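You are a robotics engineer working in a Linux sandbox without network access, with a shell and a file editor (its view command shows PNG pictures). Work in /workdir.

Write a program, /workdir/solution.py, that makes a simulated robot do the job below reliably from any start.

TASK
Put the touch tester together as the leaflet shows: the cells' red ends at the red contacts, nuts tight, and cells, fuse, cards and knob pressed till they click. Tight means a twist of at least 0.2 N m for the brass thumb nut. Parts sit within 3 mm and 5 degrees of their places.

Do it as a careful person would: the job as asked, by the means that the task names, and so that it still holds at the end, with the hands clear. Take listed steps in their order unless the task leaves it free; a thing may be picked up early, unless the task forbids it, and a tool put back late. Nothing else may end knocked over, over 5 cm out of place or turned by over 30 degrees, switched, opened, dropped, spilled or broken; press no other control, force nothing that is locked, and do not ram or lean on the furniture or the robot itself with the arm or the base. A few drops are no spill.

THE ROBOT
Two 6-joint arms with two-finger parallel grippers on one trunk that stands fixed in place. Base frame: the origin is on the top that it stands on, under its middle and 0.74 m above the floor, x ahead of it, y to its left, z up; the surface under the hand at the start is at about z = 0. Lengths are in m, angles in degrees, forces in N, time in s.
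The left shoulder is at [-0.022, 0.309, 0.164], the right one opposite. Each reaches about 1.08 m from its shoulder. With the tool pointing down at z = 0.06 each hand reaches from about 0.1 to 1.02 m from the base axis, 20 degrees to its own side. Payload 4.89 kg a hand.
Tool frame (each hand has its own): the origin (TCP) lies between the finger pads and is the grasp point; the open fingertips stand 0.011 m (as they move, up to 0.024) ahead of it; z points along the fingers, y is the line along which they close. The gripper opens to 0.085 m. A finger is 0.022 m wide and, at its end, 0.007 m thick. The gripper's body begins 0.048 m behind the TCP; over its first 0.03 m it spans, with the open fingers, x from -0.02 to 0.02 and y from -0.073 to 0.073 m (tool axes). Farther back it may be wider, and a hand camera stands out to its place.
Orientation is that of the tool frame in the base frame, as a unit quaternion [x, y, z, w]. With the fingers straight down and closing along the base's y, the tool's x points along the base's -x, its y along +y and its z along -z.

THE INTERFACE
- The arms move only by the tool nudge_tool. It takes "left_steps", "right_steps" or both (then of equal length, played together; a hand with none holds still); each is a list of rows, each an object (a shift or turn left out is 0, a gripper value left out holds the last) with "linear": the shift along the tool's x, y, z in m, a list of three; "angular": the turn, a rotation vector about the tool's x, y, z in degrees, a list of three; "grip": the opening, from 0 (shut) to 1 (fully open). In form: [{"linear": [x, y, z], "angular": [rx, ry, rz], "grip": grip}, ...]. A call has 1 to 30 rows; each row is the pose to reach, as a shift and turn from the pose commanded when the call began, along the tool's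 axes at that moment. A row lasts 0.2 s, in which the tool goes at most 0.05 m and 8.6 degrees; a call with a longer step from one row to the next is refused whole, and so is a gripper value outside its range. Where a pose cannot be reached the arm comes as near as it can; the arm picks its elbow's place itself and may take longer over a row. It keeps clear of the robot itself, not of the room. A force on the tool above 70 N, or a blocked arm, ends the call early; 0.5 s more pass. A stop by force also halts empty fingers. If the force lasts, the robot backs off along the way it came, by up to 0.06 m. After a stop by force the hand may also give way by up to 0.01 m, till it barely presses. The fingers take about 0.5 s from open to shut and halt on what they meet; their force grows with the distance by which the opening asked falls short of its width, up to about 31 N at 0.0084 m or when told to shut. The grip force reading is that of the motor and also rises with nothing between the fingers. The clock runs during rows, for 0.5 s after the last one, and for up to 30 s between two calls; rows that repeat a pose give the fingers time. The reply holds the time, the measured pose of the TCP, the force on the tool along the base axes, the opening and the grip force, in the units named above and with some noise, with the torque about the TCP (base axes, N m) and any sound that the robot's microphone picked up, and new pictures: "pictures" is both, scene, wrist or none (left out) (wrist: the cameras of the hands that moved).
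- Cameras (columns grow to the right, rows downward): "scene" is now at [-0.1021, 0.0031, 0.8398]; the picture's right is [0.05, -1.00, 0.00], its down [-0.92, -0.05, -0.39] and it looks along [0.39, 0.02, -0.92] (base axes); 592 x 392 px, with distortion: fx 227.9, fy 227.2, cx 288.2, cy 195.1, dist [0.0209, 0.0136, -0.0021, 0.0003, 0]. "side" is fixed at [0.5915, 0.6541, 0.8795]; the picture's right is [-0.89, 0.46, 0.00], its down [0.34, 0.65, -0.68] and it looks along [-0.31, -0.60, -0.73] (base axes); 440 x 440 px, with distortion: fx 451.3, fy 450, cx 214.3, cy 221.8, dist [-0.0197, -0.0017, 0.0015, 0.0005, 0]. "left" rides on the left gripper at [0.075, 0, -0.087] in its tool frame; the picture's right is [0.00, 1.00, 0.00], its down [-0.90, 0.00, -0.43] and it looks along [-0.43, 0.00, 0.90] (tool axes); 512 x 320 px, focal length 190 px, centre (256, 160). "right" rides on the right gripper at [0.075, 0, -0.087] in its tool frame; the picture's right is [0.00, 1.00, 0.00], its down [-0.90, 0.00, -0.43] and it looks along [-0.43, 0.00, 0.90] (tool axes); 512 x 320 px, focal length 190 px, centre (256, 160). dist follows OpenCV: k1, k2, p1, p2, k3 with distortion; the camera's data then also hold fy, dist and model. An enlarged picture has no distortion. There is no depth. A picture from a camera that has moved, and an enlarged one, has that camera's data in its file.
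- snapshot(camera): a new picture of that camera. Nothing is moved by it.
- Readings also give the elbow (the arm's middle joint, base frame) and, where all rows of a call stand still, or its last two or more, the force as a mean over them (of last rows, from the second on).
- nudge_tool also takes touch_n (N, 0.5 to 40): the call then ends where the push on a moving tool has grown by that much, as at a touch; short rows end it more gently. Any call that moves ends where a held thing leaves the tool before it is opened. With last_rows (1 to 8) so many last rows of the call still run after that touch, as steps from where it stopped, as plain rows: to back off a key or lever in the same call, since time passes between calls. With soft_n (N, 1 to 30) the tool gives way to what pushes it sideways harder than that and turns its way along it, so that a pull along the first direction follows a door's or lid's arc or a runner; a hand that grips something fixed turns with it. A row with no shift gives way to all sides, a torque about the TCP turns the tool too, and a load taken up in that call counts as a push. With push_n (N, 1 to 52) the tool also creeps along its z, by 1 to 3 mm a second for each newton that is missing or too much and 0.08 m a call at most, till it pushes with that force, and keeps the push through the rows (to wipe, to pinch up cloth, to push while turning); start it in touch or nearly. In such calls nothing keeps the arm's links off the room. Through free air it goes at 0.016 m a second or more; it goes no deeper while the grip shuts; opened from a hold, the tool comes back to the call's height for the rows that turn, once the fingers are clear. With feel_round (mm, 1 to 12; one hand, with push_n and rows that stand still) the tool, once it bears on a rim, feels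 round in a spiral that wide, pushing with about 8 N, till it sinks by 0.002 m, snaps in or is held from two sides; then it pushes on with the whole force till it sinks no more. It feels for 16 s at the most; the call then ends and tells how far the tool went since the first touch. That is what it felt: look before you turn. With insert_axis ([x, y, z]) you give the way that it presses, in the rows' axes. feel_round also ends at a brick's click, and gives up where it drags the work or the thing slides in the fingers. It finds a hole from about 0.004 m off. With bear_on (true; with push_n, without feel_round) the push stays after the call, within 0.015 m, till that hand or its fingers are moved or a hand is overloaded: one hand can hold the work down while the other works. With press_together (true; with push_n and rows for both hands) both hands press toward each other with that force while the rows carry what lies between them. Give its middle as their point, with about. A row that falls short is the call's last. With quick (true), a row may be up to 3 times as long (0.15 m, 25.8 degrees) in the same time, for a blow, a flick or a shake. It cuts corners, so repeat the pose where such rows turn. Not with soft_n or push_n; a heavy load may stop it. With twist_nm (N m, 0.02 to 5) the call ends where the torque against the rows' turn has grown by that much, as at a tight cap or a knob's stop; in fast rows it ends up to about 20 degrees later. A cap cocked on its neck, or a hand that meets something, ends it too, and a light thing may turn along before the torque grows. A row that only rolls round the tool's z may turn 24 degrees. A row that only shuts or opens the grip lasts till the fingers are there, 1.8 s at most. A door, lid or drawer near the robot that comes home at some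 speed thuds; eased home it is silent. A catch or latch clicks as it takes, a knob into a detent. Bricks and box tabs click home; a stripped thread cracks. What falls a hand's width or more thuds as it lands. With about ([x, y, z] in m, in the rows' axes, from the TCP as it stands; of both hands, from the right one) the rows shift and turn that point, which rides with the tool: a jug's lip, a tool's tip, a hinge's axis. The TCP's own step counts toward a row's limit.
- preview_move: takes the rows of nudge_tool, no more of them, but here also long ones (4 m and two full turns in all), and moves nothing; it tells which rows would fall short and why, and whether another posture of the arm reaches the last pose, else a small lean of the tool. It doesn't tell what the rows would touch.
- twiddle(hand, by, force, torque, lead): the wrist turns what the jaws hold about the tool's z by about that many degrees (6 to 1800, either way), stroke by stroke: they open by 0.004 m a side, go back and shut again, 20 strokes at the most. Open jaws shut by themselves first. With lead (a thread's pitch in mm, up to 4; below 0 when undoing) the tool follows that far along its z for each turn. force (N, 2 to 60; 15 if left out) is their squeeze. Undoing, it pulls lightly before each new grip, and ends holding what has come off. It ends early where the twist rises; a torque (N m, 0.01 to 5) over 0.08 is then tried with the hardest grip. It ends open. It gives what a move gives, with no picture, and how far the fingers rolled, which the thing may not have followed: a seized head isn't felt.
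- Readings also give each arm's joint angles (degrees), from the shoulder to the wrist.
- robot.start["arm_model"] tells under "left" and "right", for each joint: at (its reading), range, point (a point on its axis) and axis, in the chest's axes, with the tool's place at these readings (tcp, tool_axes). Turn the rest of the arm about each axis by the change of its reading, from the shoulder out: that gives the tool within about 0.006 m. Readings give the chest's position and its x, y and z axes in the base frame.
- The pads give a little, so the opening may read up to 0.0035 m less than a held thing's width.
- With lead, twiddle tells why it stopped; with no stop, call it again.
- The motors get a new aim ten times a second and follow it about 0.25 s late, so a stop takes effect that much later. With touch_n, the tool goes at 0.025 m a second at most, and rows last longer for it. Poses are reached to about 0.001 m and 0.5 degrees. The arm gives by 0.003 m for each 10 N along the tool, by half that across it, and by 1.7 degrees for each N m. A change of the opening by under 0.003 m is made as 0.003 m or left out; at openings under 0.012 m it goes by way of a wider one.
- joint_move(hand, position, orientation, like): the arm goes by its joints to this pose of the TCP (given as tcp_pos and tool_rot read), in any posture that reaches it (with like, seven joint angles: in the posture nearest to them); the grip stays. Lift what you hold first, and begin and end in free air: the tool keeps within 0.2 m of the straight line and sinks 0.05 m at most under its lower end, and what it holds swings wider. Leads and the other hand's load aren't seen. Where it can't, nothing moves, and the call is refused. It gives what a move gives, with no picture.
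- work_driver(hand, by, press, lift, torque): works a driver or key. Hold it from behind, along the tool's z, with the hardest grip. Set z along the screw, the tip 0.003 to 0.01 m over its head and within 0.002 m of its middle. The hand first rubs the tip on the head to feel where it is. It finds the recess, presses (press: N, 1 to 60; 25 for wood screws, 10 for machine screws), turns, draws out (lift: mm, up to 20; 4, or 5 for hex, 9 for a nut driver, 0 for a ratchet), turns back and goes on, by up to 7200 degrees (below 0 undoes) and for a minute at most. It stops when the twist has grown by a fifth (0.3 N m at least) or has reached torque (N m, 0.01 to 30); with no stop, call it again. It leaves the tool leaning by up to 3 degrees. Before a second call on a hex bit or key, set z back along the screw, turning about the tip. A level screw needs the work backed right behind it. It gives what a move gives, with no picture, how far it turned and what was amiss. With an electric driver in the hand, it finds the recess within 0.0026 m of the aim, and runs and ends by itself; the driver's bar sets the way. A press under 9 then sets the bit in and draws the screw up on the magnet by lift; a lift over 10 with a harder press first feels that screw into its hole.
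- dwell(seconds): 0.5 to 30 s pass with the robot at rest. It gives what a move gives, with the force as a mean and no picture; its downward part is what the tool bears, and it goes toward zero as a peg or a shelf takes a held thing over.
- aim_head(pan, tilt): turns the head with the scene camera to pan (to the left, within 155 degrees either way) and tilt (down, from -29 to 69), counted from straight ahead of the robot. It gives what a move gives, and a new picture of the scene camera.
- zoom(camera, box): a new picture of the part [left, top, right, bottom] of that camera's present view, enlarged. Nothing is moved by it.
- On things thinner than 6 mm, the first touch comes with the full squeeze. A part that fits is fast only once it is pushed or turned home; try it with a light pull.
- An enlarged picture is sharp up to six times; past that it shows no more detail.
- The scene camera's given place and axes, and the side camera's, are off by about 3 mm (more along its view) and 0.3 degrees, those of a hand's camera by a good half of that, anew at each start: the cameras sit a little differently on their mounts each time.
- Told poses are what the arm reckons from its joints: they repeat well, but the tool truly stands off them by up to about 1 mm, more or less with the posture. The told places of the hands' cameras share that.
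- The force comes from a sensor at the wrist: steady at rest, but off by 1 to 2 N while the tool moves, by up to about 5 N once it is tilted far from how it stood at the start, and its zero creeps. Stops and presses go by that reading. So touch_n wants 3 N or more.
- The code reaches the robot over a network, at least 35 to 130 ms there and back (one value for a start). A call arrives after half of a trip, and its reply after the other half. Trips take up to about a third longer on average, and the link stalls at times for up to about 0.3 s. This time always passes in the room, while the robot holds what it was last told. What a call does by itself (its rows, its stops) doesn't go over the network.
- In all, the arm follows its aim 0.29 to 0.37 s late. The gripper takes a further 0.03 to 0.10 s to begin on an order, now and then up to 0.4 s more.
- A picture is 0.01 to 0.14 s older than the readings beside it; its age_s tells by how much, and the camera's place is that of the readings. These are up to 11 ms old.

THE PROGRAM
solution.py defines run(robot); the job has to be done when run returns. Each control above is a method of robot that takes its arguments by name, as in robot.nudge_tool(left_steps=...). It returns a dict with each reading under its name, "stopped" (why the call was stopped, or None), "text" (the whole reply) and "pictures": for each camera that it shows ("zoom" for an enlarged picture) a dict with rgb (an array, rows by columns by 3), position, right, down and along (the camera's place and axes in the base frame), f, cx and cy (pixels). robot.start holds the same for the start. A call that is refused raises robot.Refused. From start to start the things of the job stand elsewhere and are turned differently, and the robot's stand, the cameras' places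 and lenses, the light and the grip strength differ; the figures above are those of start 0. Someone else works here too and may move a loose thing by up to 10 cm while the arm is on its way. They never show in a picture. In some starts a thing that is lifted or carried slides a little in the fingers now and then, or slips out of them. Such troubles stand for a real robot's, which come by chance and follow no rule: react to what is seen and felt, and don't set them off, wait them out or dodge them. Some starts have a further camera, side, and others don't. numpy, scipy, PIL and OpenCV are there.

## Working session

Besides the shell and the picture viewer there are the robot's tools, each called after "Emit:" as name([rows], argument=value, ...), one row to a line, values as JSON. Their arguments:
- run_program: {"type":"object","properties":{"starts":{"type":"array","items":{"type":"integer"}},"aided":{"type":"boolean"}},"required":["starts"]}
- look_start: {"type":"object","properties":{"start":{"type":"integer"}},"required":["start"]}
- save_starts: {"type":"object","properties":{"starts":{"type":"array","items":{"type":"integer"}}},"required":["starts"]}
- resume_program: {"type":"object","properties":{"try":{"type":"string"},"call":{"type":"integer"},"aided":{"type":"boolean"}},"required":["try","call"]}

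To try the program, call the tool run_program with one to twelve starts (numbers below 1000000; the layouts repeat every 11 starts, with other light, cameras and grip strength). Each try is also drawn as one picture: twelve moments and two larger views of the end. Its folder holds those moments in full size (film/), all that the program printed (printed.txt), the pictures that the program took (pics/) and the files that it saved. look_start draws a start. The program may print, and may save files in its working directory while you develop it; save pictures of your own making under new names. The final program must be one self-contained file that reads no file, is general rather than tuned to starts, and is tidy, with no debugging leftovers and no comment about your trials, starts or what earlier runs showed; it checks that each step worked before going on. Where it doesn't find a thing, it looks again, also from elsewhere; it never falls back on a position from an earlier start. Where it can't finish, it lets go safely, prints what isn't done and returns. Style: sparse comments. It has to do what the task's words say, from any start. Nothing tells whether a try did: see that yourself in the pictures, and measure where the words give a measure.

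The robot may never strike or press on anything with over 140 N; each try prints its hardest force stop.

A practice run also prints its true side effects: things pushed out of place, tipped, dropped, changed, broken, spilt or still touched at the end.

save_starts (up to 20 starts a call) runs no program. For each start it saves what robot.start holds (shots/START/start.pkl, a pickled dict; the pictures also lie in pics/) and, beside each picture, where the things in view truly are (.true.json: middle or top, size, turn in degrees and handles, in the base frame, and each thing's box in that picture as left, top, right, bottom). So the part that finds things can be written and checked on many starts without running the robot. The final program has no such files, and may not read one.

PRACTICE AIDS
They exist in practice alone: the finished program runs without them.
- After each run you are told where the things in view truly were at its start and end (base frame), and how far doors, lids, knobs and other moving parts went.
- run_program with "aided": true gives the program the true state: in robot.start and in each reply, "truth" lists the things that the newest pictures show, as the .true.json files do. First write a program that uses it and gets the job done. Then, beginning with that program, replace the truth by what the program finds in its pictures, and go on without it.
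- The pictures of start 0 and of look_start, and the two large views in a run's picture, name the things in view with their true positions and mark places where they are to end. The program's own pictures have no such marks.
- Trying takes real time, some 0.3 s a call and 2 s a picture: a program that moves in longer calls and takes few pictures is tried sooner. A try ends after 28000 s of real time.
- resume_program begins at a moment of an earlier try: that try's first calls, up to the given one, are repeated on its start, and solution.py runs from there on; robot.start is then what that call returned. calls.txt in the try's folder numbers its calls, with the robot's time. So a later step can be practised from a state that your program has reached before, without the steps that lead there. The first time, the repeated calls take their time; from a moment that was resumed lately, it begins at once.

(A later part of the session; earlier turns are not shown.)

```bash
cd /workdir && cat src/g_work.py src/h_job.py
```

```text
# ---------------------------------------------------------------- handling the parts

SLIDES = ((0, 0, 0), (4, 0, 0), (-4, 0, 0), (0, 5, 0), (0, 0, 9), (0, 0, -9))


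class Hands(Bench):
    """Takes, carries and lets go."""

    def sharpen(self, arm, thing):
        """A last look before a grip, from the posture that will take the thing."""
        view = self.study(arm, thing, thing.bounds(0.008))
        if not shows([view], thing.kind, thing.T):
            raise Setback(f"the {thing.kind.name} is no longer where it was")
        T, score = refine([view], thing.kind, thing.T, (3, 3, 0.1, 0.5, 0.5, 1.5), 1.8 * MM)
        if score > 0.25 and gap(T, thing.T)[0] < 4 * MM:
            thing.T = at_rest(thing.kind, T, self.others(thing))

    def close_on(self, arm, thing, grip):
        if arm.fingers(0) or not grip.holds(arm):
            thing.misses += arm.width < 1
            arm.fingers(min(grip.width + 14, 85))
            raise Setback(f"the {thing.kind.name} did not come between the pads")
        self.room.remove(thing, lifted=True)
        thing.misses, thing.bumps, thing.balky = 0, [], False
        arm.load, arm.grasp = (thing, squared(inv(arm.T) @ thing.T, grip)), grip

    def take(self, arm, thing, grip, way):
        turn = inv(thing.T) @ way.part
        self.use(arm).fingers(way.opening)
        self.tried[arm, grip] += 1
        if not arm.go(shifted(way.T, EZ * RISE), [way.T]):
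            self.tried[arm] += 1
            raise Setback(f"there is no way to the {thing.kind.name}")
        self.sharpen(arm, thing)
        thing.T = thing.T @ turn
        goal = thing.T @ grip.T
        try:
            arm.line(arm.sink(goal, (0.042, 0.034)), 0.004, hold=1, touch_n=6)
            if arm.T[2, 3] - goal[2, 3] > 2.5 * MM:
                ends = apply(arm.T, [p for p in pad_points(arm.width) if p[2] > (tip(arm.width) - 7) * MM])
                suspect = self.room.from_rests(ends) < 2 * MM
                thing.bumps.append(ends[suspect] if suspect.any() else ends)
                thing.doubts = max(0, thing.doubts) + 1
                raise Setback(f"the fingers met something beside the {thing.kind.name}")
            self.close_on(arm, thing, grip)
        finally:
            self.lift(arm)
        still_held(arm)

    def slide(self, arm, thing, grip, end):
        """Slides a thing along its floor under the shut fingers."""
        start = thing.T @ grip.T
        self.use(arm).fingers(0)
        self.tried["slide"] += 1
        if not arm.go(shifted(start, EZ * RISE), [start]):
            raise Setback(f"there is no way to the {thing.kind.name}")
        arm.line(shifted(arm.sink(start, (0.03, 0.02)), -EZ * 0.006), 0.001, hold=1, touch_n=3)
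        if abs(arm.T[2, 3] - start[2, 3] + 2 * MM) < 3 * MM:
            arm.line(shifted(pose(arm.T[:3, 3], arm.aim[:3, :3]), -EZ * 1.8 * MM), hold=1)
            start = arm.T
            arm.line(end @ inv(thing.T) @ arm.aim, 0.003, hold=1, touch_n=9)
            thing.T = arm.T @ inv(start) @ thing.T
        thing.doubts, thing.bumps = -2, []
        self.lift(arm)

    def lift(self, arm):
        """Goes straight up, or first a little aside where the load would catch on something."""
        start, options = arm.aim.copy(), [EZ * 0]
        if arm.load:
            options += [rot(EZ * a) @ EX * r for r in (0.008, 0.016, 0.028, 0.045) for a in range(0, 360, 30)]
        paths = [[shifted(start, EZ * z + k * aside) for z, k in ((0.012, 0), (0.018, 1), (RISE, 1), (0.09, 1))]
                 for aside in options]

        def room(path):
            poses = np.vstack([straight(a, b, 0.008) for a, b in zip(path, path[1:])])
            if arm.load is None or not within_limits(arm.chain.solve(poses)).all():
                return -1.0
            points = arm.balls(poses, arm.width, arm.load)[0][:, -len(arm.load[0].kind.hull):]
            return min(0.005, self.room.distance(points.reshape(-1, 3), (Room.RESTS, Room.TABLE)).min())

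        path = paths[0] if room(paths[0]) > 0.002 else max(paths, key=room)
        arm.play([T for a, b in zip([start] + path, path[:3]) for T in straight(a, b, 0.008)[1:]])

    def gauge(self, arm):
        """Looks how the load really sits between the pads, where it may have slid."""
        thing, held = still_held(arm)
        thing.T, kind = arm.T @ held, thing.kind
        view = arm.look(np.vstack([apply(thing.T, kind.hull) + (0, 0, z) for z in (0.004, -0.008)]), 1.2)
        pivot = pose(apply(held, arm.grasp.centre))
        fits = []
        for (x, z, turn), play in itertools.product(SLIDES, (0.05, 6) if kind.standing else [6]):
            start = view.tool @ pivot @ at(x, 0, z, rot(EY * turn)) @ inv(pivot) @ held
            slack = (4, 0.3, 4, 0.5, play, 5 if len(kind.phases) > 1 else 0.5)
            T, score = refine([view], kind, start, slack, 1.5 * MM, view.tool[:3, :3], kind.shape)
            # A card is taken for turned only if that shows plainly, since it jams when it is set in askew.
            handicap = 0.03 * bool(x or z or turn) + 0.1 * bool(kind.standing and (turn or play > 1))
            fits.append((score * agreement([view], kind, T[None])[0] ** 0.3 - handicap, T))
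        score, T = max(fits, key=lambda f: f[0])
        # One picture tells little about a shift along its line of sight, unless the thing has plainly slid.
        centre = apply(T, arm.grasp.centre)
        ray, slide = unit(centre - view.eye), centre - apply(view.tool @ held, arm.grasp.centre)
        trust = np.clip(np.linalg.norm(np.cross(slide, ray)) / (2.5 * MM), 0.25, 1)
        arm.load = (thing, inv(view.tool) @ shifted(T, -(1 - trust) * (slide @ ray) * ray))
        return score

    def pass_on(self, giver, grip):
        """The other hand takes the load over."""
        taker, (thing, held) = giver.other, giver.load
        opening = grip.width + 9
        taker.fingers(opening)
        for hold, meet in itertools.islice(meetings(giver, held, grip), 8):
            if self.use(giver).go(hold) and taker.go(meet @ at(z=-55), [meet]):
                break
        else:
            raise Setback("the hands cannot meet")
        self.gauge(giver)
        thing.T, views = giver.T @ giver.load[1], []
        for side in (-28, 28):
            spot = meet @ at(0, side, -50)
            if taker.free(spot[None])[0]:
                taker.line(spot, hold=1)
                views.append(taker.look(thing.bounds(0.006), 1.1))
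                views[-1].screens.append((finger_shape(giver.width), giver.T))
        T, score = refine(views, thing.kind, thing.T, (2, 2, 2, 1, 1, 1), 2 * MM, shape=thing.kind.shape)
        if score > 0.25 and gap(T, thing.T)[0] < 4 * MM:
            thing.T = T
        goal = pose((thing.T @ grip.T)[:3, 3], meet[:3, :3])
        taker.line(goal @ at(z=-22))
        taker.line(goal, 0.004, hold=1, touch_n=4)
        taker.fingers(0)
        if not grip.holds(taker):
            taker.fingers(opening)
            taker.line(meet @ at(z=-55))
            raise Setback(f"the {thing.kind.name} was missed in passing it on")
        taker.load, taker.grasp, giver.load = (thing, squared(inv(taker.T) @ thing.T, grip)), grip, None
        giver.fingers(giver.width + 9)
        giver.line(giver.aim @ at(z=-55))
        self.use(taker)

    def let_go(self, arm, opening):
        thing, held = arm.load
        thing.T = arm.T @ held
        arm.fingers(opening)
        arm.load = None
        self.room.things.append(thing)

    def lay_down(self, arm, ways):
        """Puts the load on the mat by the first of some ways that is open."""
        thing = arm.load[0]
        self.use(arm)
        way = next((w for w in itertools.islice(filter(None, ways), 6) if arm.go(shifted(w.T, EZ * RISE), [w.T])), None)
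        if way is None:
            raise Setback(f"there is nowhere to lay the {thing.kind.name} down")
        self.gauge(arm)
        goal = shifted(way.T, -EZ * apply(way.T @ arm.load[1], thing.kind.hull)[:, 2].min())
        arm.line(shifted(goal, EZ * 0.022), 0.008)
        arm.line(shifted(goal, -EZ * min(0.003, max(0.0, apply(goal, pad_points(arm.width))[:, 2].min()))), 0.0015, touch_n=4)
        still_held(arm)
        self.let_go(arm, way.opening)
        self.lift(arm)


def still_held(arm):
    if not arm.grasp.holds(arm):
        raise Setback(f"the {arm.load[0].kind.name} slipped out of the fingers")
    return arm.load


def squared(held, grip):
    """Where a thing's pose in the tool frame ends up once the pads have centred it."""
    closing = held[:3, :3] @ grip.T[:3, 1]
    centre = apply(held, grip.centre)
    R = rot(np.degrees(np.cross(closing, EY))) @ held[:3, :3]
    return pose(centre * (1, 0, 1) - R @ grip.centre, R)


# ---------------------------------------------------------------- the assembly

STEPS = [("board", BOARD_SEAT), *[("cell", at(x, y, 21)) for x, y in CELL_BAYS], ("fuse", at(0, -52, 10)),
         ("cover", COVER_SEAT), *[("nut", at(x, y, DECK)) for x, y in STUDS],
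         *[(colour + " card", at(x, 30, 20)) for colour, x in zip(CARD_COLOURS, SLOTS)], ("knob", at(*SHAFT, 41))]
ROUNDS = 16
TWIST = 0.3


class Job(Hands):
    def __init__(self, robot):
        super().__init__(robot)
        self.chassis = self.worker = None
        self.unsure, self.pending = False, list(STEPS)

    def members(self):
        return [self.chassis] + [thing for thing in self.room.things if thing.seat is not None]

    def face(self):
        """The part by which the tester is recognised."""
        return next((thing for thing in self.members() if thing.kind.name == "cover"), self.chassis)

    def move_tester(self, T):
        change = T @ inv(self.face().T)
        for thing in self.members():
            thing.T = change @ thing.T

    def planner(self, thing, seat):
        return Planner(self.arms, thing, self.chassis.T @ seat, self.tried)

    def fetch(self, thing, seat):
        """Returns the arm that holds the part ready, or None if it was only moved for a better grip."""
        plan = self.planner(thing, seat).best()
        if plan is None:
            thing.doubts += 1
            raise Setback(f"the {thing.kind.name} cannot be gripped where it lies")
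        if plan.slide is not None:
            self.slide(plan.arm, thing, plan.grip, plan.slide)
            return None
        self.take(plan.arm, thing, plan.grip, plan.take)
        if plan.staging:
            self.lay_down(plan.arm, itertools.chain([plan.put], self.planner(thing, seat).berths(plan.arm, plan.grip)))
            return None
        if plan.meeting:
            self.pass_on(plan.arm, plan.meeting)
            return plan.arm.other
        return plan.arm

    def regard(self, arm, thing, seat, *subjects):
        """A picture of a part's seat and the tester round it."""
        points = apply(self.chassis.T @ seat, thing.kind.shape.middle * (1, 1, 0) + ring(0, 0, thing.kind.reach + 0.035, 0, 8))
        return self.behold(arm, points, self.chassis, self.face(), *subjects)

    def register(self, views):
        """Sees exactly where the tester stands."""
        face = self.face()
        level = shifted(face.T, -EZ * self.chassis.T[2, 3])
        starts = [(face.T, 0.05)] if len(views) < 2 else [(level, 1.0), (level, 0.05)]
        fits = [fit(views, face.kind.shape, T, (3, 3, rise, 0.1, 0.1, 1), width) for T, rise in starts for width in (4, 9)]
        T, score = max(fits, key=lambda f: f[1] * (abs(f[0][2, 3] - level[2, 3]) < 1.3 * MM))
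        if score < 0.35:
            self.unsure = True
            raise Setback("the tester is no longer where it was")
        self.move_tester(T)

    def find_tester(self):
        face, rest = self.face(), [t for t in self.room.things if t not in self.members()]
        for _ in range(3):
            arm = self.nearer(face.middle)[0]
            views = self.close_views(arm, face.middle, 0.27, arm.overview)
            for mark, T in locate(views, face.kind, rest, lambda p: math.dist(p[:2], face.middle[:2]) < 0.25, 2)[:1]:
                if mark > 0.2:
                    self.move_tester(flat(T[:3, 3] * (1, 1, 0) + EZ * face.T[2, 3], heading(T[:3, 0])))
                    self.room.add(self.chassis, views)
                    self.unsure = False
                    return
            self.move_tester(self.search(face.kind, None, rest))
        raise Impasse("the tester cannot be made out")

    def aim_at(self, arm, way, seat):
        """Brings the load over the tester and looks past it at its seat."""
        thing, views = arm.load[0], []
        how, level = fitting(thing), frame(-EZ, way.T[:3, 0])
        for aside in (*how.asides, (0, 0)):
            spot = shifted(way.T, EZ * how.hover + level[:, :2] @ aside * MM)
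            if len(views) < 2 and arm.go(spot):
                still_held(arm)
                views.append(self.regard(arm, thing, seat))
        if not views:
            raise Setback(f"there is no way to the seat of the {thing.kind.name}")
        self.register(views)
        if thing.kind.name in PIN_ENDS:
            T, score = fit(views, PIN_ENDS[thing.kind.name], self.chassis.T @ seat, (1.5, 1.5, 0.5, 0, 0, 0), 5)
            return inv(self.chassis.T) @ T if score > 0.4 and gap(T, self.chassis.T @ seat)[0] < 2 * MM else seat
        return seat

    def insert(self, arm, place):
        """Lowers the load into its seat; False if it came down on something else."""
        thing = arm.load[0]
        how = fitting(thing)
        if not arm.go(shifted(place @ inv(arm.load[1]), EZ * how.hover)):
            raise Setback(f"there is no way to the seat of the {thing.kind.name}")
        arm.line(shifted(arm.aim, EZ * min(0.0, how.entry + 0.02 - how.hover)), 0.008, hold=1)
        self.gauge(arm)
        goal, arm.sounds = place @ inv(arm.load[1]), ""
        aim = arm.sink(goal, how.entry + np.array([0.014, 0.009, 0.004]))
        arm.line(shifted(aim, -EZ * 0.004), 0.0015, hold=1, touch_n=how.push)
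        if how.inside < arm.T[2, 3] - goal[2, 3] < how.entry + 0.004 and arm.grasp.holds(arm):
            arm.play([arm.aim] * 4, push_n=how.push + 2, feel_round=3, insert_axis=(-arm.aim[2, :3]).tolist())
        still_held(arm)
        if arm.T[2, 3] - goal[2, 3] > how.inside:
            arm.line(shifted(arm.aim, EZ * (goal[2, 3] + how.hover - arm.aim[2, 3])), 0.006)
            return False
        return True

    def deliver(self, arm, seat):
        """Puts the load into its seat and lets go, or else lays it down again."""
        thing = arm.load[0]
        self.use(arm)
        for _ in range(3):
            way = self.planner(thing, seat).put(arm, arm.grasp)
            if not way:
                break
            turn = pose(R=(inv(self.chassis.T @ seat) @ way.part)[:3, :3])
            exact = self.aim_at(arm, way, seat)
            if self.insert(arm, self.chassis.T @ exact @ turn):
                self.let_go(arm, way.opening)
                thing.seat, thing.T, thing.caught = seat, self.chassis.T @ exact, "snap" in arm.sounds
                arm.line(shifted(arm.aim, EZ * 0.035), 0.008)
                self.worker = arm
                return thing
        self.lay_down(arm, self.planner(thing, seat).berths(arm, arm.grasp))
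        raise Setback(f"the {thing.kind.name} would not go into its seat")

    def observe(self, thing, views):
        """Where a part stands, as a pose in its seat's frame; None if it is not seen there."""
        kind = thing.kind
        screens = [[s for s in view.screens if s[1] is not thing.T] for view in views]
        if thing is not self.face():
            self.register(views)
        for view, others in zip(views, screens):
            view.screens = others + [(t.kind.shape, t.T) for t in {self.face()} - {thing}]
        seat, aside = self.chassis.T @ thing.seat, 2.0 if len(views) > 1 else 0.6
        T, score = max((refine(views, kind, shifted(seat, EZ * z), (aside, aside, 5, 2, 2, 5), 1.5 * MM)
                        for z in (0.0, fitting(thing).inside * 0.7)), key=lambda f: f[1])
        return inv(seat) @ T if score > 0.25 and shows(views, kind, T) else None

    def sits(self, thing, seat):
        """Whether a part stands in its seat, if not yet all the way down."""
        how, place = fitting(thing), inv(self.chassis.T @ seat) @ thing.T
        if thing.caught:
            return np.linalg.norm(place[:3, 3]) < 0.02
        turned = min(gap(place, turn)[1] for turn in how.turns) if thing.kind.axis is None else \
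            angle(place[:3, :3] @ thing.kind.axis, thing.kind.axis)
        return np.linalg.norm(place[:2, 3]) < 3 * MM and -3 * MM < place[2, 3] < how.inside + 1 * MM and \
            turned < min(8, 200 * MM / thing.kind.reach)

    def doubt(self, thing):
        """Takes a part for loose again, to be looked at first."""
        thing.seat, thing.doubts = None, -2
        raise Setback(f"the {thing.kind.name} does not seem to sit in its seat")

    def press(self, thing):
        """Presses a part home with shut fingers until it has clicked."""
        how, name = fitting(thing), thing.kind.name
        options = [(way.cost + grip.cost + 30 * (arm is not self.worker), arm, shifted(way.T, -EZ * 2 * MM))
                   for grip in grips((EY, [-EZ], (0, 0, how.top / MM + 2), 0, 0, 0), tilts=(0, 15, -15, 28))
                   for arm in self.arms if (way := reach(arm, thing, grip, thing.T @ turns(EZ, range(0, 360, 15)), 0.04, True))]
        for _, arm, goal in sorted(options, key=lambda o: o[0])[:6]:
            self.use(arm).fingers(0)
            if arm.go(shifted(goal, EZ * 0.04), [goal]):
                break
        else:
            raise Setback(f"there is no way to press the {name}")
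        self.worker, arm.sounds, goal = arm, "", inv(thing.T) @ goal
        self.register([self.regard(arm, thing, thing.seat)])
        goal = thing.T @ goal
        aim = arm.sink(goal, (0.028, 0.02))

        def feel_top():
            arm.line(shifted(aim, -EZ * 0.005), 0.001, hold=1, touch_n=4)
            return arm.T[2, 3] - goal[2, 3]

        height = feel_top()
        standing = -3.5 * MM < height < how.inside + 3 * MM
        for firm in (False, True, True) if standing else ():
            arm.line(shifted(aim, -EZ * 0.016), 0.002, touch_n=40)
            if firm:
                arm.play([arm.aim] * 12, push_n=52)
            thing.caught |= "snap" in arm.sounds
            arm.line(shifted(aim, EZ * (arm.T[2, 3] - goal[2, 3] + 0.006)), 0.005)
            height = feel_top()
            if thing.caught and height < 1.8 * MM:
                break
        arm.line(shifted(aim, EZ * 0.04), 0.008)
        self.height = height
        if not standing or height < -3.5 * MM:
            thing.misses += height < 0
            self.doubt(thing)
        if height > 2.2 * MM and not thing.caught:
            thing.balky = True
            self.doubt(thing)
        if height > 2.2 * MM:
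            raise Setback(f"the {name} is not all the way home")

    def sweeps(self, thing):
        """Arms, upright tool poses on a nut's axis and the degrees that they can roll from there, the best first."""
        centre = apply(self.chassis.T @ thing.seat, (0, 0, (4 + tip(25.4)) * MM))
        poses = pose(centre, DOWN) @ turns(EZ, range(0, 360, 15))
        options = []
        for arm in self.arms:
            q = arm.chain.solve(poses)
            if np.isfinite(q).all():
                gaps = np.minimum(arm.own_gaps(q, 40, None, arm.other.at_home) + 0.004,
                                  arm.room_gaps(q, 40, skip=self.members(), pads=False) - 0.008)
                gaps[~within_limits(q)] = -1
                for start, stroke in itertools.product(range(24), (10, 6, 3)):
                    window = np.arange(start - 3, start + stroke + 3) % 24
                    if gaps[window].min() > 0 and np.abs(np.diff(q[window, 5])).max() < 20:
                        worth = stroke + 100 * min(gaps[window].min(), 0.03) + 3 * (arm is self.worker)
                        options.append((worth - 0.002 * abs(q[window, 5].mean()), arm, poses[start], 15 * stroke))
        return [option[1:] for option in sorted(options, key=lambda o: -o[0])]

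    def tighten(self, thing):
        """Runs a nut down its stud and tightens it."""
        for arm, start, stroke in self.sweeps(thing)[:8]:
            self.use(arm).fingers(36)
            if arm.go(shifted(start, EZ * 0.035), [start]):
                break
        else:
            raise Setback("there is no room to turn the nut")
        self.worker, start, firm = arm, inv(self.chassis.T) @ start, False
        turn = 900 if stroke == 150 else stroke
        for turned in range(0, 7200, turn):
            views = []
            for roll in (min(stroke, 90), 0):
                arm.roll_to(shifted(self.chassis.T @ start, EZ * 0.035) @ pose(R=rot(EZ * roll)))
                views.append(self.regard(arm, thing, thing.seat))
            place = self.observe(thing, views)
            if place is None:
                self.doubt(thing)
            self.height = place[2, 3]
            thing.caught |= turned > 0 and place[2, 3] < 4.5 * MM
            # A nut that is upside down drops right down its stud, and one that is askew stays on top.
            if not thing.caught and (place[2, 3] < -2.7 * MM or turned >= 2700):
                thing.balky = True
                self.doubt(thing)
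            if firm and place[2, 3] < 1.8 * MM:
                return
            goal = shifted(self.chassis.T @ start, self.chassis.T[:3, :3] @ np.clip(place[:3, 3], (-1, -1, 0), (1, 1, 0.007)))
            arm.line(arm.sink(goal, (0.025, 0.018)), 0.004, hold=1, touch_n=6)
            text = arm.call("twiddle", hand=arm.name, by=turn, torque=TWIST, lead=1.0)["text"]
            rolled = re.search(r"fingers rolled: *(-?[\d.]+)", text)
            firm = "rose to the torque" in text and rolled is not None and float(rolled[1]) < 30
            arm.aim = arm.T.copy()
            arm.line(shifted(arm.aim, EZ * 0.03), 0.008, width=36)
        raise Impasse("the nut does not come tight on the cover")

    def finish(self, thing):
        if fitting(thing).top:
            self.press(thing)
        elif thing.kind.name == "nut":
            self.tighten(thing)
        elif self.worker:
            place = self.observe(thing, [self.regard(self.worker, thing, thing.seat)])
            if place is None or np.linalg.norm(place[:3, 3]) > 2.8 * MM or gap(place, np.eye(4))[1] > 2.5:
                self.doubt(thing)

    def recover(self):
        """Notes what has left the fingers."""
        for arm in self.arms:
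            arm.pause()
            if arm.load and not arm.grasp.holds(arm):
                thing, held = arm.load
                self.last_seen[thing.kind.name] = apply(arm.T @ held, thing.kind.shape.middle)
                arm.load = None

    def place(self, name, seat):
        """Gets a part into its seat and returns it; None if it has only been brought nearer to that."""
        arm = next((a for a in self.arms if a.load), None)
        if arm is None:
            thing = self.find(name, [shifted(self.chassis.T @ seat, EZ * z) for z in (0.002, 0.006)])
            if self.sits(thing, seat) and not thing.balky:
                thing.seat, thing.T, self.worker = seat, self.chassis.T @ seat, None
                return thing
            arm = self.fetch(thing, seat)
        return arm and self.deliver(arm, seat)

    def install(self, name, seat):
        self.tried.clear()
        for _ in range(ROUNDS):
            try:
                if self.unsure:
                    self.find_tester()
                thing = next((t for t in self.room.things if t.seat is seat), None) or self.place(name, seat)
                if thing:
                    return self.finish(thing)
            except Setback as setback:
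                print(f"Trying again: {setback}.")
                self.recover()
        raise Impasse(f"the {name} could not be fitted")

    def assemble(self):
        self.prepare()
        self.survey()
        self.chassis = self.find("chassis")
        while self.pending:
            self.install(*self.pending[0])
            self.pending.pop(0)

    def withdraw(self):
        """Lets go of anything still held and takes both hands away."""
        self.recover()
        for arm in self.arms * 2:
            try:
                if arm.load:
                    self.lay_down(arm, self.planner(arm.load[0], np.eye(4)).berths(arm, arm.grasp))
                self.park(arm)
            except Setback as setback:
                print(f"In leaving: {setback}.")
                self.recover()


def run(robot):
    job = Job(robot)
    try:
        job.assemble()
    except (Impasse, Setback, robot.Refused) as trouble:
        print(f"Stopped: {trouble}. Not fitted: {', '.join(name for name, _ in job.pending)}.")
    job.withdraw()
```

```bash
cd /workdir && cat src/e_job.py && sed -n 1,260p src/d_sight.py
```

```text
# ---------------------------------------------------------------- keeping track of the parts

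NUMBERS = {"cell": 2, "nut": 2}
SURVEY = ((65, 0.37), (28, 0.37), (-12, 0.35), (-52, 0.32))
SEARCH = ((92, 0.33), (72, 0.45), (46, 0.33), (8, 0.3), (-32, 0.3), (-75, 0.28))


class Bench:
    """Both arms and what they have seen."""

    def __init__(self, robot):
        self.room = Room()
        self.arms = [Arm(robot, name, self.room) for name in ("left", "right")]
        self.arms[0].other, self.arms[1].other = self.arms[::-1]
        self.refuted, self.last_seen, self.tried = [], {}, collections.Counter()

    def park(self, arm):
        return gap(arm.aim, arm.home)[0] < 0.01 or arm.go(arm.home)

    def use(self, arm):
        """Gets the other arm out of the way."""
        self.park(arm.other)
        return arm

    def prepare(self):
        for arm in self.arms:
            arm.line(shifted(arm.aim, EZ * max(0.01, 0.36 - arm.aim[2, 3])), 0.04)
        for arm in sorted(self.arms, key=lambda a: abs(a.T[1, 3])):
            self.park(arm)
        for arm in self.arms:
            arm.calibrate()
            arm.fingers(85)

    def sweep(self, arm, stops, height=0.33):
        """Overviews from stops (bearing, radius) round the arm's foot."""
        views = []
        for bearing, radius in stops:
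            out, side = (rot(EZ * (bearing + a)) @ EX * arm.chain.flip for a in (0, 90 if bearing < 0 else -90))
            spot = pose(arm.chain.base * (1, 1, 0) + out * radius + EZ * height, frame(-EZ, side))
            if self.use(arm).free(spot[None], 0.02)[0] and arm.go(spot):
                views.append(arm.overview())
        if arm.mat is None and views:
            arm.mat = mat_colour(views)
            for view in views:
                paint(view, arm.mat)
        return views

    def survey(self):
        left, right = self.arms
        views = self.sweep(left, SURVEY[::-1]) + self.sweep(right, SURVEY[:3])
        self.room.chart(views)
        self.room.outline()
        views += self.sweep(right, SURVEY[3:])
        self.room.chart(views[-1:])
        for view in views:
            view.screens += self.room.backdrop()
            blank(view)
        for kind in KINDS.values():
            for _, T in self.room.credible(locate(views, kind, self.room.things, self.room.open, 5))[:NUMBERS.get(kind.name, 1)]:
                self.room.add(Thing(kind, at_rest(kind, T, self.room.things)))

    def behold(self, arm, points, *subjects):
        """A picture of some points, with all but its subjects that may hide them as screens."""
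        view = arm.look(points, 1.1)
        view.screens += [(t.kind.shape, t.T) for t in self.room.things
                         if t not in subjects and math.dist(t.middle, points.mean(0)) < t.kind.reach + 0.15]
        if arm.load:
            view.screens.append((arm.load[0].kind.shape, view.tool @ arm.load[1]))
        return view

    def study(self, arm, thing, bounds):
        view = self.behold(arm, bounds, thing)
        expect(view, self.others(thing))
        return view

    def close_views(self, arm, point, distance, shoot):
        """Two pictures of a place from different sides, as far as the arm gets there."""
        views = []
        self.use(arm)
        for _ in range(2):
            if any(arm.go(spot) for spot in itertools.islice(arm.viewpoints(point, distance, [v.eye for v in views]), 5)):
                views.append(shoot())
        return views

    def inspect(self, thing, arm):
        """Finds a thing's pose from close by; False if it is not seen where it was."""
        kind, others, bounds = thing.kind, self.others(thing), thing.bounds(0.026 if thing.doubts < 0 else 0.014)
        views = self.close_views(arm, thing.middle, 0.15 + 0.8 * kind.reach, lambda: self.study(arm, thing, bounds))
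        if not views:
            return False

        def near(point):
            return math.dist(point[:2], thing.middle[:2]) < kind.reach + 0.025

        floor = max(0.0, apply(thing.T, kind.hull)[:, 2].min() - 0.007)
        found = [sighting(views, kind, thing.T, others), *locate(views, kind, others, near, 2, floor)]
        if thing.doubts or max(mark for mark, _ in found) < 0.3:
            found += locate(views, kind, others, near, 2, floor, tumbled=True)
        mark, T = max(found, key=lambda s: s[0])
        if mark < 0.22 or not shows(views, kind, T):
            return False
        thing.T = at_rest(kind, T, others)
        self.room.add(thing, views)
        return True

    def others(self, thing):
        return [t for t in self.room.things if t is not thing]

    def nearer(self, point):
        """The arms with empty hands, the one nearer to a point first."""
        return sorted((arm for arm in self.arms if not arm.load), key=lambda arm: math.dist(arm.chain.base, point))

    def searches(self, near):
        """Sets of pictures that look ever farther for a thing last seen near a point."""
        for arm in self.nearer(near)[:1] if near is not None else ():
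            yield self.close_views(arm, near * (1, 1, 0), 0.28, arm.overview)
        for stops, height in ((SURVEY, 0.33), (SEARCH, 0.27)):
            yield [view for arm in self.arms if not arm.load for view in self.sweep(arm, stops, height)]

    def search(self, kind, near, known, hunches=()):
        """Looks for a thing that is missing, also at the poses `hunches`, and returns its rough pose."""
        def letdowns(point):
            return sum(name == kind.name and math.dist(p[:2], point[:2]) < 0.015 for name, p in self.refuted)

        def possible(point):
            return self.room.open(point) and letdowns(point) < 3

        best, found = 0.07, None
        for views in self.searches(near):
            self.room.chart(views)
            for view in views:
                view.screens += [(t.kind.shape, t.T) for t in known]
            sightings = [sight for floor, tumbled in ((0, False), (0.025, False), (0.012, True))
                         for sight in locate(views, kind, known, possible, 4, floor, tumbled)]
            for mark, T in self.room.credible(sightings + [sighting(views, kind, T, known) for T in hunches if views]):
                mark *= 0.55 ** letdowns(apply(T, kind.shape.middle))
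                if mark > best:
                    best, found = mark, T
            if best > 0.3:
                break
        if found is None:
            raise Impasse(f"the {kind.name} cannot be found")
        return at_rest(kind, found, known)

    def lose(self, thing):
        self.room.remove(thing)
        self.last_seen[thing.kind.name] = thing.middle

    def find(self, name, hunches=()):
        """A loose thing of a kind with its exact pose; one that has gone astray comes first."""
        kind = KINDS[name]
        for _ in range(5):
            loose = [t for t in self.room.things if t.kind is kind and t.seat is None]
            if name in self.last_seen or not loose:
                thing = Thing(kind, self.search(kind, self.last_seen.pop(name, None), self.room.things, hunches))
                thing.doubts = -2
                self.room.add(thing)
            else:
                thing = min(loose, key=lambda t: t.doubts)
            if thing.misses < 2 and any(self.inspect(thing, arm) for arm in self.nearer(thing.middle)):
                return thing
            self.refuted.append((name, thing.middle))
            self.lose(thing)
        raise Setback(f"the {name} cannot be made out")


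# ---------------------------------------------------------------- finding things by colour

HUES = {MAT: (172, 202, 0.17, 0.43), RED: (335, 371, 0.4, 1.1), ORANGE: (11, 35, 0.4, 1.1), YELLOW: (35, 68, 0.33, 1.1),
        GREEN: (95, 160, 0.15, 1.1), BLUE: (210, 245, 0.46, 1.1), PURPLE: (250, 305, 0.3, 1.1)}
MAT_RGB = np.array([75.0, 101.0, 105.0])


def mat_colour(views):
    """How a camera shows the mat, which sets its white balance."""
    pixels = np.vstack([view.rgb[::4, ::4].reshape(-1, 3) for view in views]).astype(np.float32)
    h, s, v = cv2.cvtColor(pixels[None], cv2.COLOR_RGB2HSV)[0].T
    teal = (h > 150) & (h < 210) & (s > 0.14) & (s < 0.45) & (v > 0.6 * np.median(v))
    return np.median(pixels[teal], axis=0) if teal.sum() > 500 else MAT_RGB


def paint(view, mat):
    """Sorts the pixels into colour classes."""
    rgb = cv2.GaussianBlur((view.rgb * MAT_RGB / mat).astype(np.float32), (0, 0), 0.8)
    h, s, v = cv2.split(cv2.cvtColor(rgb, cv2.COLOR_RGB2HSV))
    labels = np.full(h.shape, GREY, np.uint16)
    for colour, (h0, h1, s0, s1) in HUES.items():
        labels[((h - h0) % 360 < h1 - h0) & (s > s0) & (s < s1) & (v > 26)] = colour
    share = (labels == MAT).astype(np.float32)
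    lit, cover = (cv2.GaussianBlur(cv2.resize(a, (64, 40), interpolation=cv2.INTER_AREA), (0, 0), 4)
                  for a in (share * v, share))
    light = cv2.resize((lit + 0.002 * MAT_RGB[2]) / (cover + 0.002), tuple(view.size))
    labels[(labels == MAT) & (v < 0.6 * light)] = GREY
    labels[(labels == GREY) & (s < 0.22) & (v > 1.08 * light)] = WHITE
    labels[(labels == GREY) & (s < 0.22) & (v > 0.75 * light)] |= PALE
    labels[(view.rgb[..., :2].min(2) > 240) & (view.rgb[..., 2] < 232)] = YELLOW  # glare on brass
    view.colours = labels
    blank(view)


def blank(view):
    """Labels the pixels by their colours, but for those that show the robot or a screen."""
    pixels = np.stack(np.meshgrid(np.arange(4, view.size[0], 8), np.arange(4, view.size[1], 8)), -1)
    hidden = view.blocked(view.on_level(pixels.reshape(-1, 2), 0.01)).reshape(pixels.shape[:2])
    view.labels = view.colours * cv2.resize((~hidden).astype(np.uint8), tuple(view.size), interpolation=cv2.INTER_NEAREST)


def expect(view, things):
    """Marks the pixels whose colours are those of known things."""
    coats = np.zeros_like(view.colours)
    for thing in things:
        for colours, solid in thing.kind.coat:
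            corners = np.clip(view.project(apply(thing.T, solid)), -9000, 9000).astype(np.int32)
            cv2.fillConvexPoly(coats, cv2.convexHull(corners), colours)
    spare = np.ones((2 * int(3 * MM * view.f / view.eye[2]) + 1,) * 2)
    coats = sum(cv2.dilate(coats & (1 << k), spare) for k in range(9))
    view.colours = np.where(view.colours & coats, view.colours | EXPECTED, view.colours % EXPECTED)
    view.labels = view.colours * (view.labels > 0)


def novel(labels, colours):
    return (labels & colours > 0) & (labels < EXPECTED)


def labels_of(view, pixels):
    x, y = np.moveaxis(np.clip(pixels, 0, view.size - 1).astype(int), -1, 0)
    return view.labels[y, x] * view.inside(pixels)


def labels_at(view, points):
    return labels_of(view, view.project(points))


def steepness(view, point):
    return max(0.0, unit(view.eye - point)[2])


def agreement(views, kind, poses):
    """How well the colours in the pictures agree with a kind of thing at each of the poses."""
    points = placed(poses, kind.probes)
    hits, seen = np.full(points.shape[:2], 0.01), np.full(points.shape[:2], 0.025)
    for view in views:
        labels, weight = labels_at(view, points), steepness(view, points.mean((0, 1))) ** 4
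        if len(poses) == 1:
            labels = labels * ~view.blocked(points[0], -1 * MM)
        hits += weight * (labels & kind.looks(view, poses) > 0)
        seen += weight * (labels > 0)
    return (hits / seen) @ kind.weights


def likeness(views, kind, poses):
    """The agreement, weighed by how well the outline of a small thing follows the edge of its colour."""
    marks = agreement(views, kind, poses)
    if kind.core:
        (colours, solid), ways = kind.coat[0], ring(0, 0, 1, 0, 12)[:, :2]
        best = np.argsort(-marks)[:2500]
        points, hits = placed(poses[best], solid), []
        for view in views:
            pixels = view.project(points)
            rim = np.take_along_axis(pixels, np.argmax(pixels @ ways.T, axis=1)[..., None], axis=1)
            runs = np.roll(rim, -1, axis=1) - rim
            lengths = np.linalg.norm(runs, axis=2, keepdims=True) + 1e-9
            outward = runs[..., ::-1] * (1, -1) / lengths * MM * view.f / math.dist(view.eye, points[0, 0])
            for part, step in itertools.product((0.2, 0.8), (-2.5, -1, 1, 2.5)):
                labels = labels_of(view, rim + part * runs + step * outward)
                right = np.where(labels > 0, labels & (colours if step < 0 else ANY - colours) > 0, 0.6)
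                hits.append(np.average(right, axis=1, weights=lengths[..., 0]))
        marks *= np.bincount(best, np.mean(hits, axis=0), len(marks))
    return marks


def shows(views, kind, T):
    """False if a picture shows other colours where the thing should be."""
    own = kind.colours & MAT == 0
    points = apply(T, kind.probes[own])
    for view in views:
        labels = labels_at(view, points) * ~view.blocked(points, -1 * MM)
        if kind.weights[own] @ ((labels & kind.looks(view, T[None])[0, own] > 0) - 0.45 * (labels > 0)) < -0.03:
            return False
    return True


def floor_under(point, known):
    """The height of the mat, or else of the tester's floor or cover, under a point."""
    decks = [(thing, apply(inv(thing.T), point)) for thing in known if thing.kind.deck]
    return max((apply(thing.T, (x, y, thing.kind.deck))[2] for thing, (x, y, _) in decks
                if abs(x) < 0.105 and abs(y) < 0.09), default=0.0)


def at_rest(kind, T, known):
    """Takes out of a pose the turns that a round thing does not show, the noise if it lies flat on a floor,
    and the lean of a card in a slot, which would jam if drawn out so."""
    middle, R = apply(T, kind.shape.middle), T[:3, :3]
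    if kind.axis is not None and abs(R[2] @ kind.axis) < 0.95:
        side = R.T @ unit(np.cross(EZ, R @ kind.axis))
        R = R @ frame(kind.axis, side) @ frame(kind.axis, EY).T
    k = np.argmax(np.abs(R[2]))
    level = rot(np.degrees(np.cross(R[:, k] * np.sign(R[2, k]), EZ))) @ R
    height = floor_under(middle, known) - ((kind.shape.points - kind.shape.middle) @ level[2]).min()
    grounded = abs(middle[2] - height) < 2.2 * MM
    if grounded and math.acos(min(1, abs(R[2, k]))) < (3.6 if kind.axis is EZ else 1.8) * MM / kind.reach:
        R, middle[2] = level, height
    elif kind.standing and R[2, 2] > 0.995:
        R = level
    return pose(middle - R @ kind.shape.middle, R)


def facing(views, point, reach, most=6):
    """The pictures that show the surroundings of a point best."""
    spots = point + np.vstack([ring(0, 0, r * reach, 0, 6) for r in (0.1, 0.5, 0.9)])
    worth = [np.mean(labels_at(view, spots) > 0) * steepness(view, point) ** 3 for view in views]
    return [views[k] for k in np.argsort(worth)[::-1][:most] if worth[k] > 0.12 * max(worth) > 0]


def sites(views, kind, floor, least):
    """Places where one of the kind's telling patches shows that is not part of a known thing,
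    each with its sights: (eye, ray, possible middles)."""
    found = []
    for view, (colours, middles, area) in itertools.product(views, kind.patches):
        gaps = np.ones((1 + int(1.5 * MM * view.f / view.eye[2]),) * 2)
        mask = cv2.morphologyEx(novel(view.colours, colours).astype(np.uint8), cv2.MORPH_CLOSE, gaps)
        _, patch, stats, centres = cv2.connectedComponentsWithStats(mask)
        hidden = np.bincount(patch[view.labels == 0], minlength=len(stats))
        stats[hidden > 0.4 * stats[:, 4], 4] = 0
        stats, pixels = stats[1:], centres[1:] + 0.5
        points = view.on_level(pixels, floor + apply(kind.rests[0], middles[0])[2])
        areas = stats[:, 4] * ((points - view.eye) @ view.T[:3, 2] / view.f / MM) ** 2
        whole = view.inside(stats[:, :2], 1) & view.inside(stats[:, :2] + stats[:, 2:4], 1)
        for k in np.flatnonzero((areas > least * area[0]) & (areas < area[1]) & (stats[:, 4] > 5)):
            worth = steepness(view, points[k]) - 0.3 * (not whole[k])
            found.append((worth, points[k], (view.eye, view.rays(pixels[k]), middles)))
    groups = []
    for worth, point, sight in sorted(found, key=lambda f: -f[0]):
        group = next((g for p, g in groups if np.linalg.norm(p - point) < 0.014), None)
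        if group is not None:
            group.append(sight)
        elif worth > 0.35:
            groups.append((point, [sight]))
    return groups


def guesses(kind, rest, sights, lifts):
    """Poses, for one way of lying, that put a telling patch where it is seen."""
    turned = turns(EZ, kind.yaws) @ rest
    poses = []
    for eye, ray, middles in sights:
        for middle, lift in itertools.product(middles, lifts):
            point = eye + ray * (apply(rest, middle)[2] + lift - eye[2]) / ray[2]
            poses.append(turned.copy())
            poses[-1][:, :3, 3] = point - turned[:, :3, :3] @ middle
    return np.concatenate(poses)


def pale_edges(view, pixel):
    """For six directions, how plainly an edge between pale shades runs near each pixel."""
    dx, dy = (cv2.Sobel(view.tone.mean(2), cv2.CV_32F, *order) for order in ((1, 0), (0, 1)))
    strength, way = 1 - 2.5 / (2.5 + dx * dx + dy * dy), np.arctan2(dy, dx) * 6 / np.pi
    pale = cv2.erode((view.labels & (WHITE | PALE) > 0).astype(np.uint8), np.ones((5, 5)))
    near = np.ones((1 + 2 * round(1.2 * MM / pixel),) * 2)
    edges = np.array([cv2.dilate(strength * pale * (np.abs((way - k + 3) % 6 - 3) < 0.75), near) for k in range(6)])
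    return np.where(pale, edges - 0.7 * np.roll(edges, 3, axis=0), 0.15)


def traces(views, kind, cover, allowed):
    """Guesses, by its edges alone, at the pose of a white thing on the white cover."""
    spots = apply(cover.T, grid(np.arange(-99, 100, 3), np.arange(-84, 85, 3), [cover.kind.deck / MM]) * MM)
    spots = spots[[allowed(spot) for spot in spots]]
    if not len(spots):
        return []
    rests = [shifted(rest, -apply(rest, kind.shape.middle) * (1, 1, 0)) for rest in kind.rests[1:]]
    attitudes = np.concatenate([turns(EZ, range(0, 360, 8)) @ rest for rest in rests])
    marks, middle = np.zeros((len(attitudes), len(spots))), spots.mean(0)
    for view in facing(views, middle, 0.03, 2):
        pixel = math.dist(view.eye, middle) / view.f
        edges, open_view = pale_edges(view, pixel), copy.copy(view)
        open_view.screens = []
        for row, T in zip(marks, attitudes):
            _, _, points, normals = edge_samples(open_view, kind.shape, shifted(T, middle), 5 * MM / pixel)
            x, y = np.moveaxis(np.clip(view.project(spots[:, None] + apply(T, points)), 0, view.size - 1).astype(int), -1, 0)
            ways = np.rint(np.arctan2(normals[:, 1], normals[:, 0]) * 6 / np.pi).astype(int) % 6
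            row += edges[ways, y, x].sum(1) / (len(points) + 10)
    poses = np.array([shifted(T, spots[k]) for T, k in zip(attitudes, marks.argmax(1))])
    return [T for _, T in unlike_best(kind, poses, marks.max(1) * agreement(views, kind, poses), 8)]


def unlike_best(kind, poses, marks, count):
    """The marks and poses of the best guesses that differ in their attitudes."""
    best = []
    for _ in range(count):
        k = np.argmax(marks)
        best.append((marks[k], poses[k]))
        turn = poses[k, :3, :3].T @ poses[:, :3, :3]
        alike = np.trace(turn, axis1=1, axis2=2) > 2.6 if kind.axis is None else turn @ kind.axis @ kind.axis > 0.85
        marks = np.where(alike, 0, marks)
    return best


def jiggle(views, kind, T, judge, tumbled):
    """Tries small shifts and turns for a better agreement of colours."""
    chance = np.random.default_rng(0)
    middle = apply(T, kind.shape.middle)
    for scale in (1.0, 1.0, 0.5) if tumbled else (1.0, 0.5):
        steps = chance.normal(0, scale * (1.0 * MM + 0.03 * kind.reach), (300 if tumbled else 120, 6))
        steps *= 1 if tumbled else (1, 1, 0, 0, 0, 1)
        steps[0] = 0
        poses = np.tile(np.eye(4), (len(steps), 1, 1))
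        poses[:, :3, :3] = Rotation.from_rotvec(steps[:, 3:] / max(kind.reach, 0.01 if tumbled else 0.02)).as_matrix()
        poses[:, :3, 3] = middle + steps[:, :3]
        poses = poses @ shifted(T, -middle)
        marks = judge(views, kind, poses)
        best = poses[marks >= marks.max() - 0.012]
        T = blend(best) if gap(best[0], best[-1])[1] < 15 else best[0]
    return T


def silhouette(view, colours):
    """The picture reduced to its filled patches of some colours."""
    patches = cv2.findContours(novel(view.labels, colours).astype(np.uint8), cv2.RETR_EXTERNAL, cv2.CHAIN_APPROX_NONE)[0]
    filled = cv2.drawContours(np.zeros(view.rgb.shape, np.uint8), patches, -1, (5, 5, 5), -1)
    plain = copy.copy(view)
    plain.tone = cv2.GaussianBlur(filled.astype(np.float32), (0, 0), 1.0)
    return plain
```

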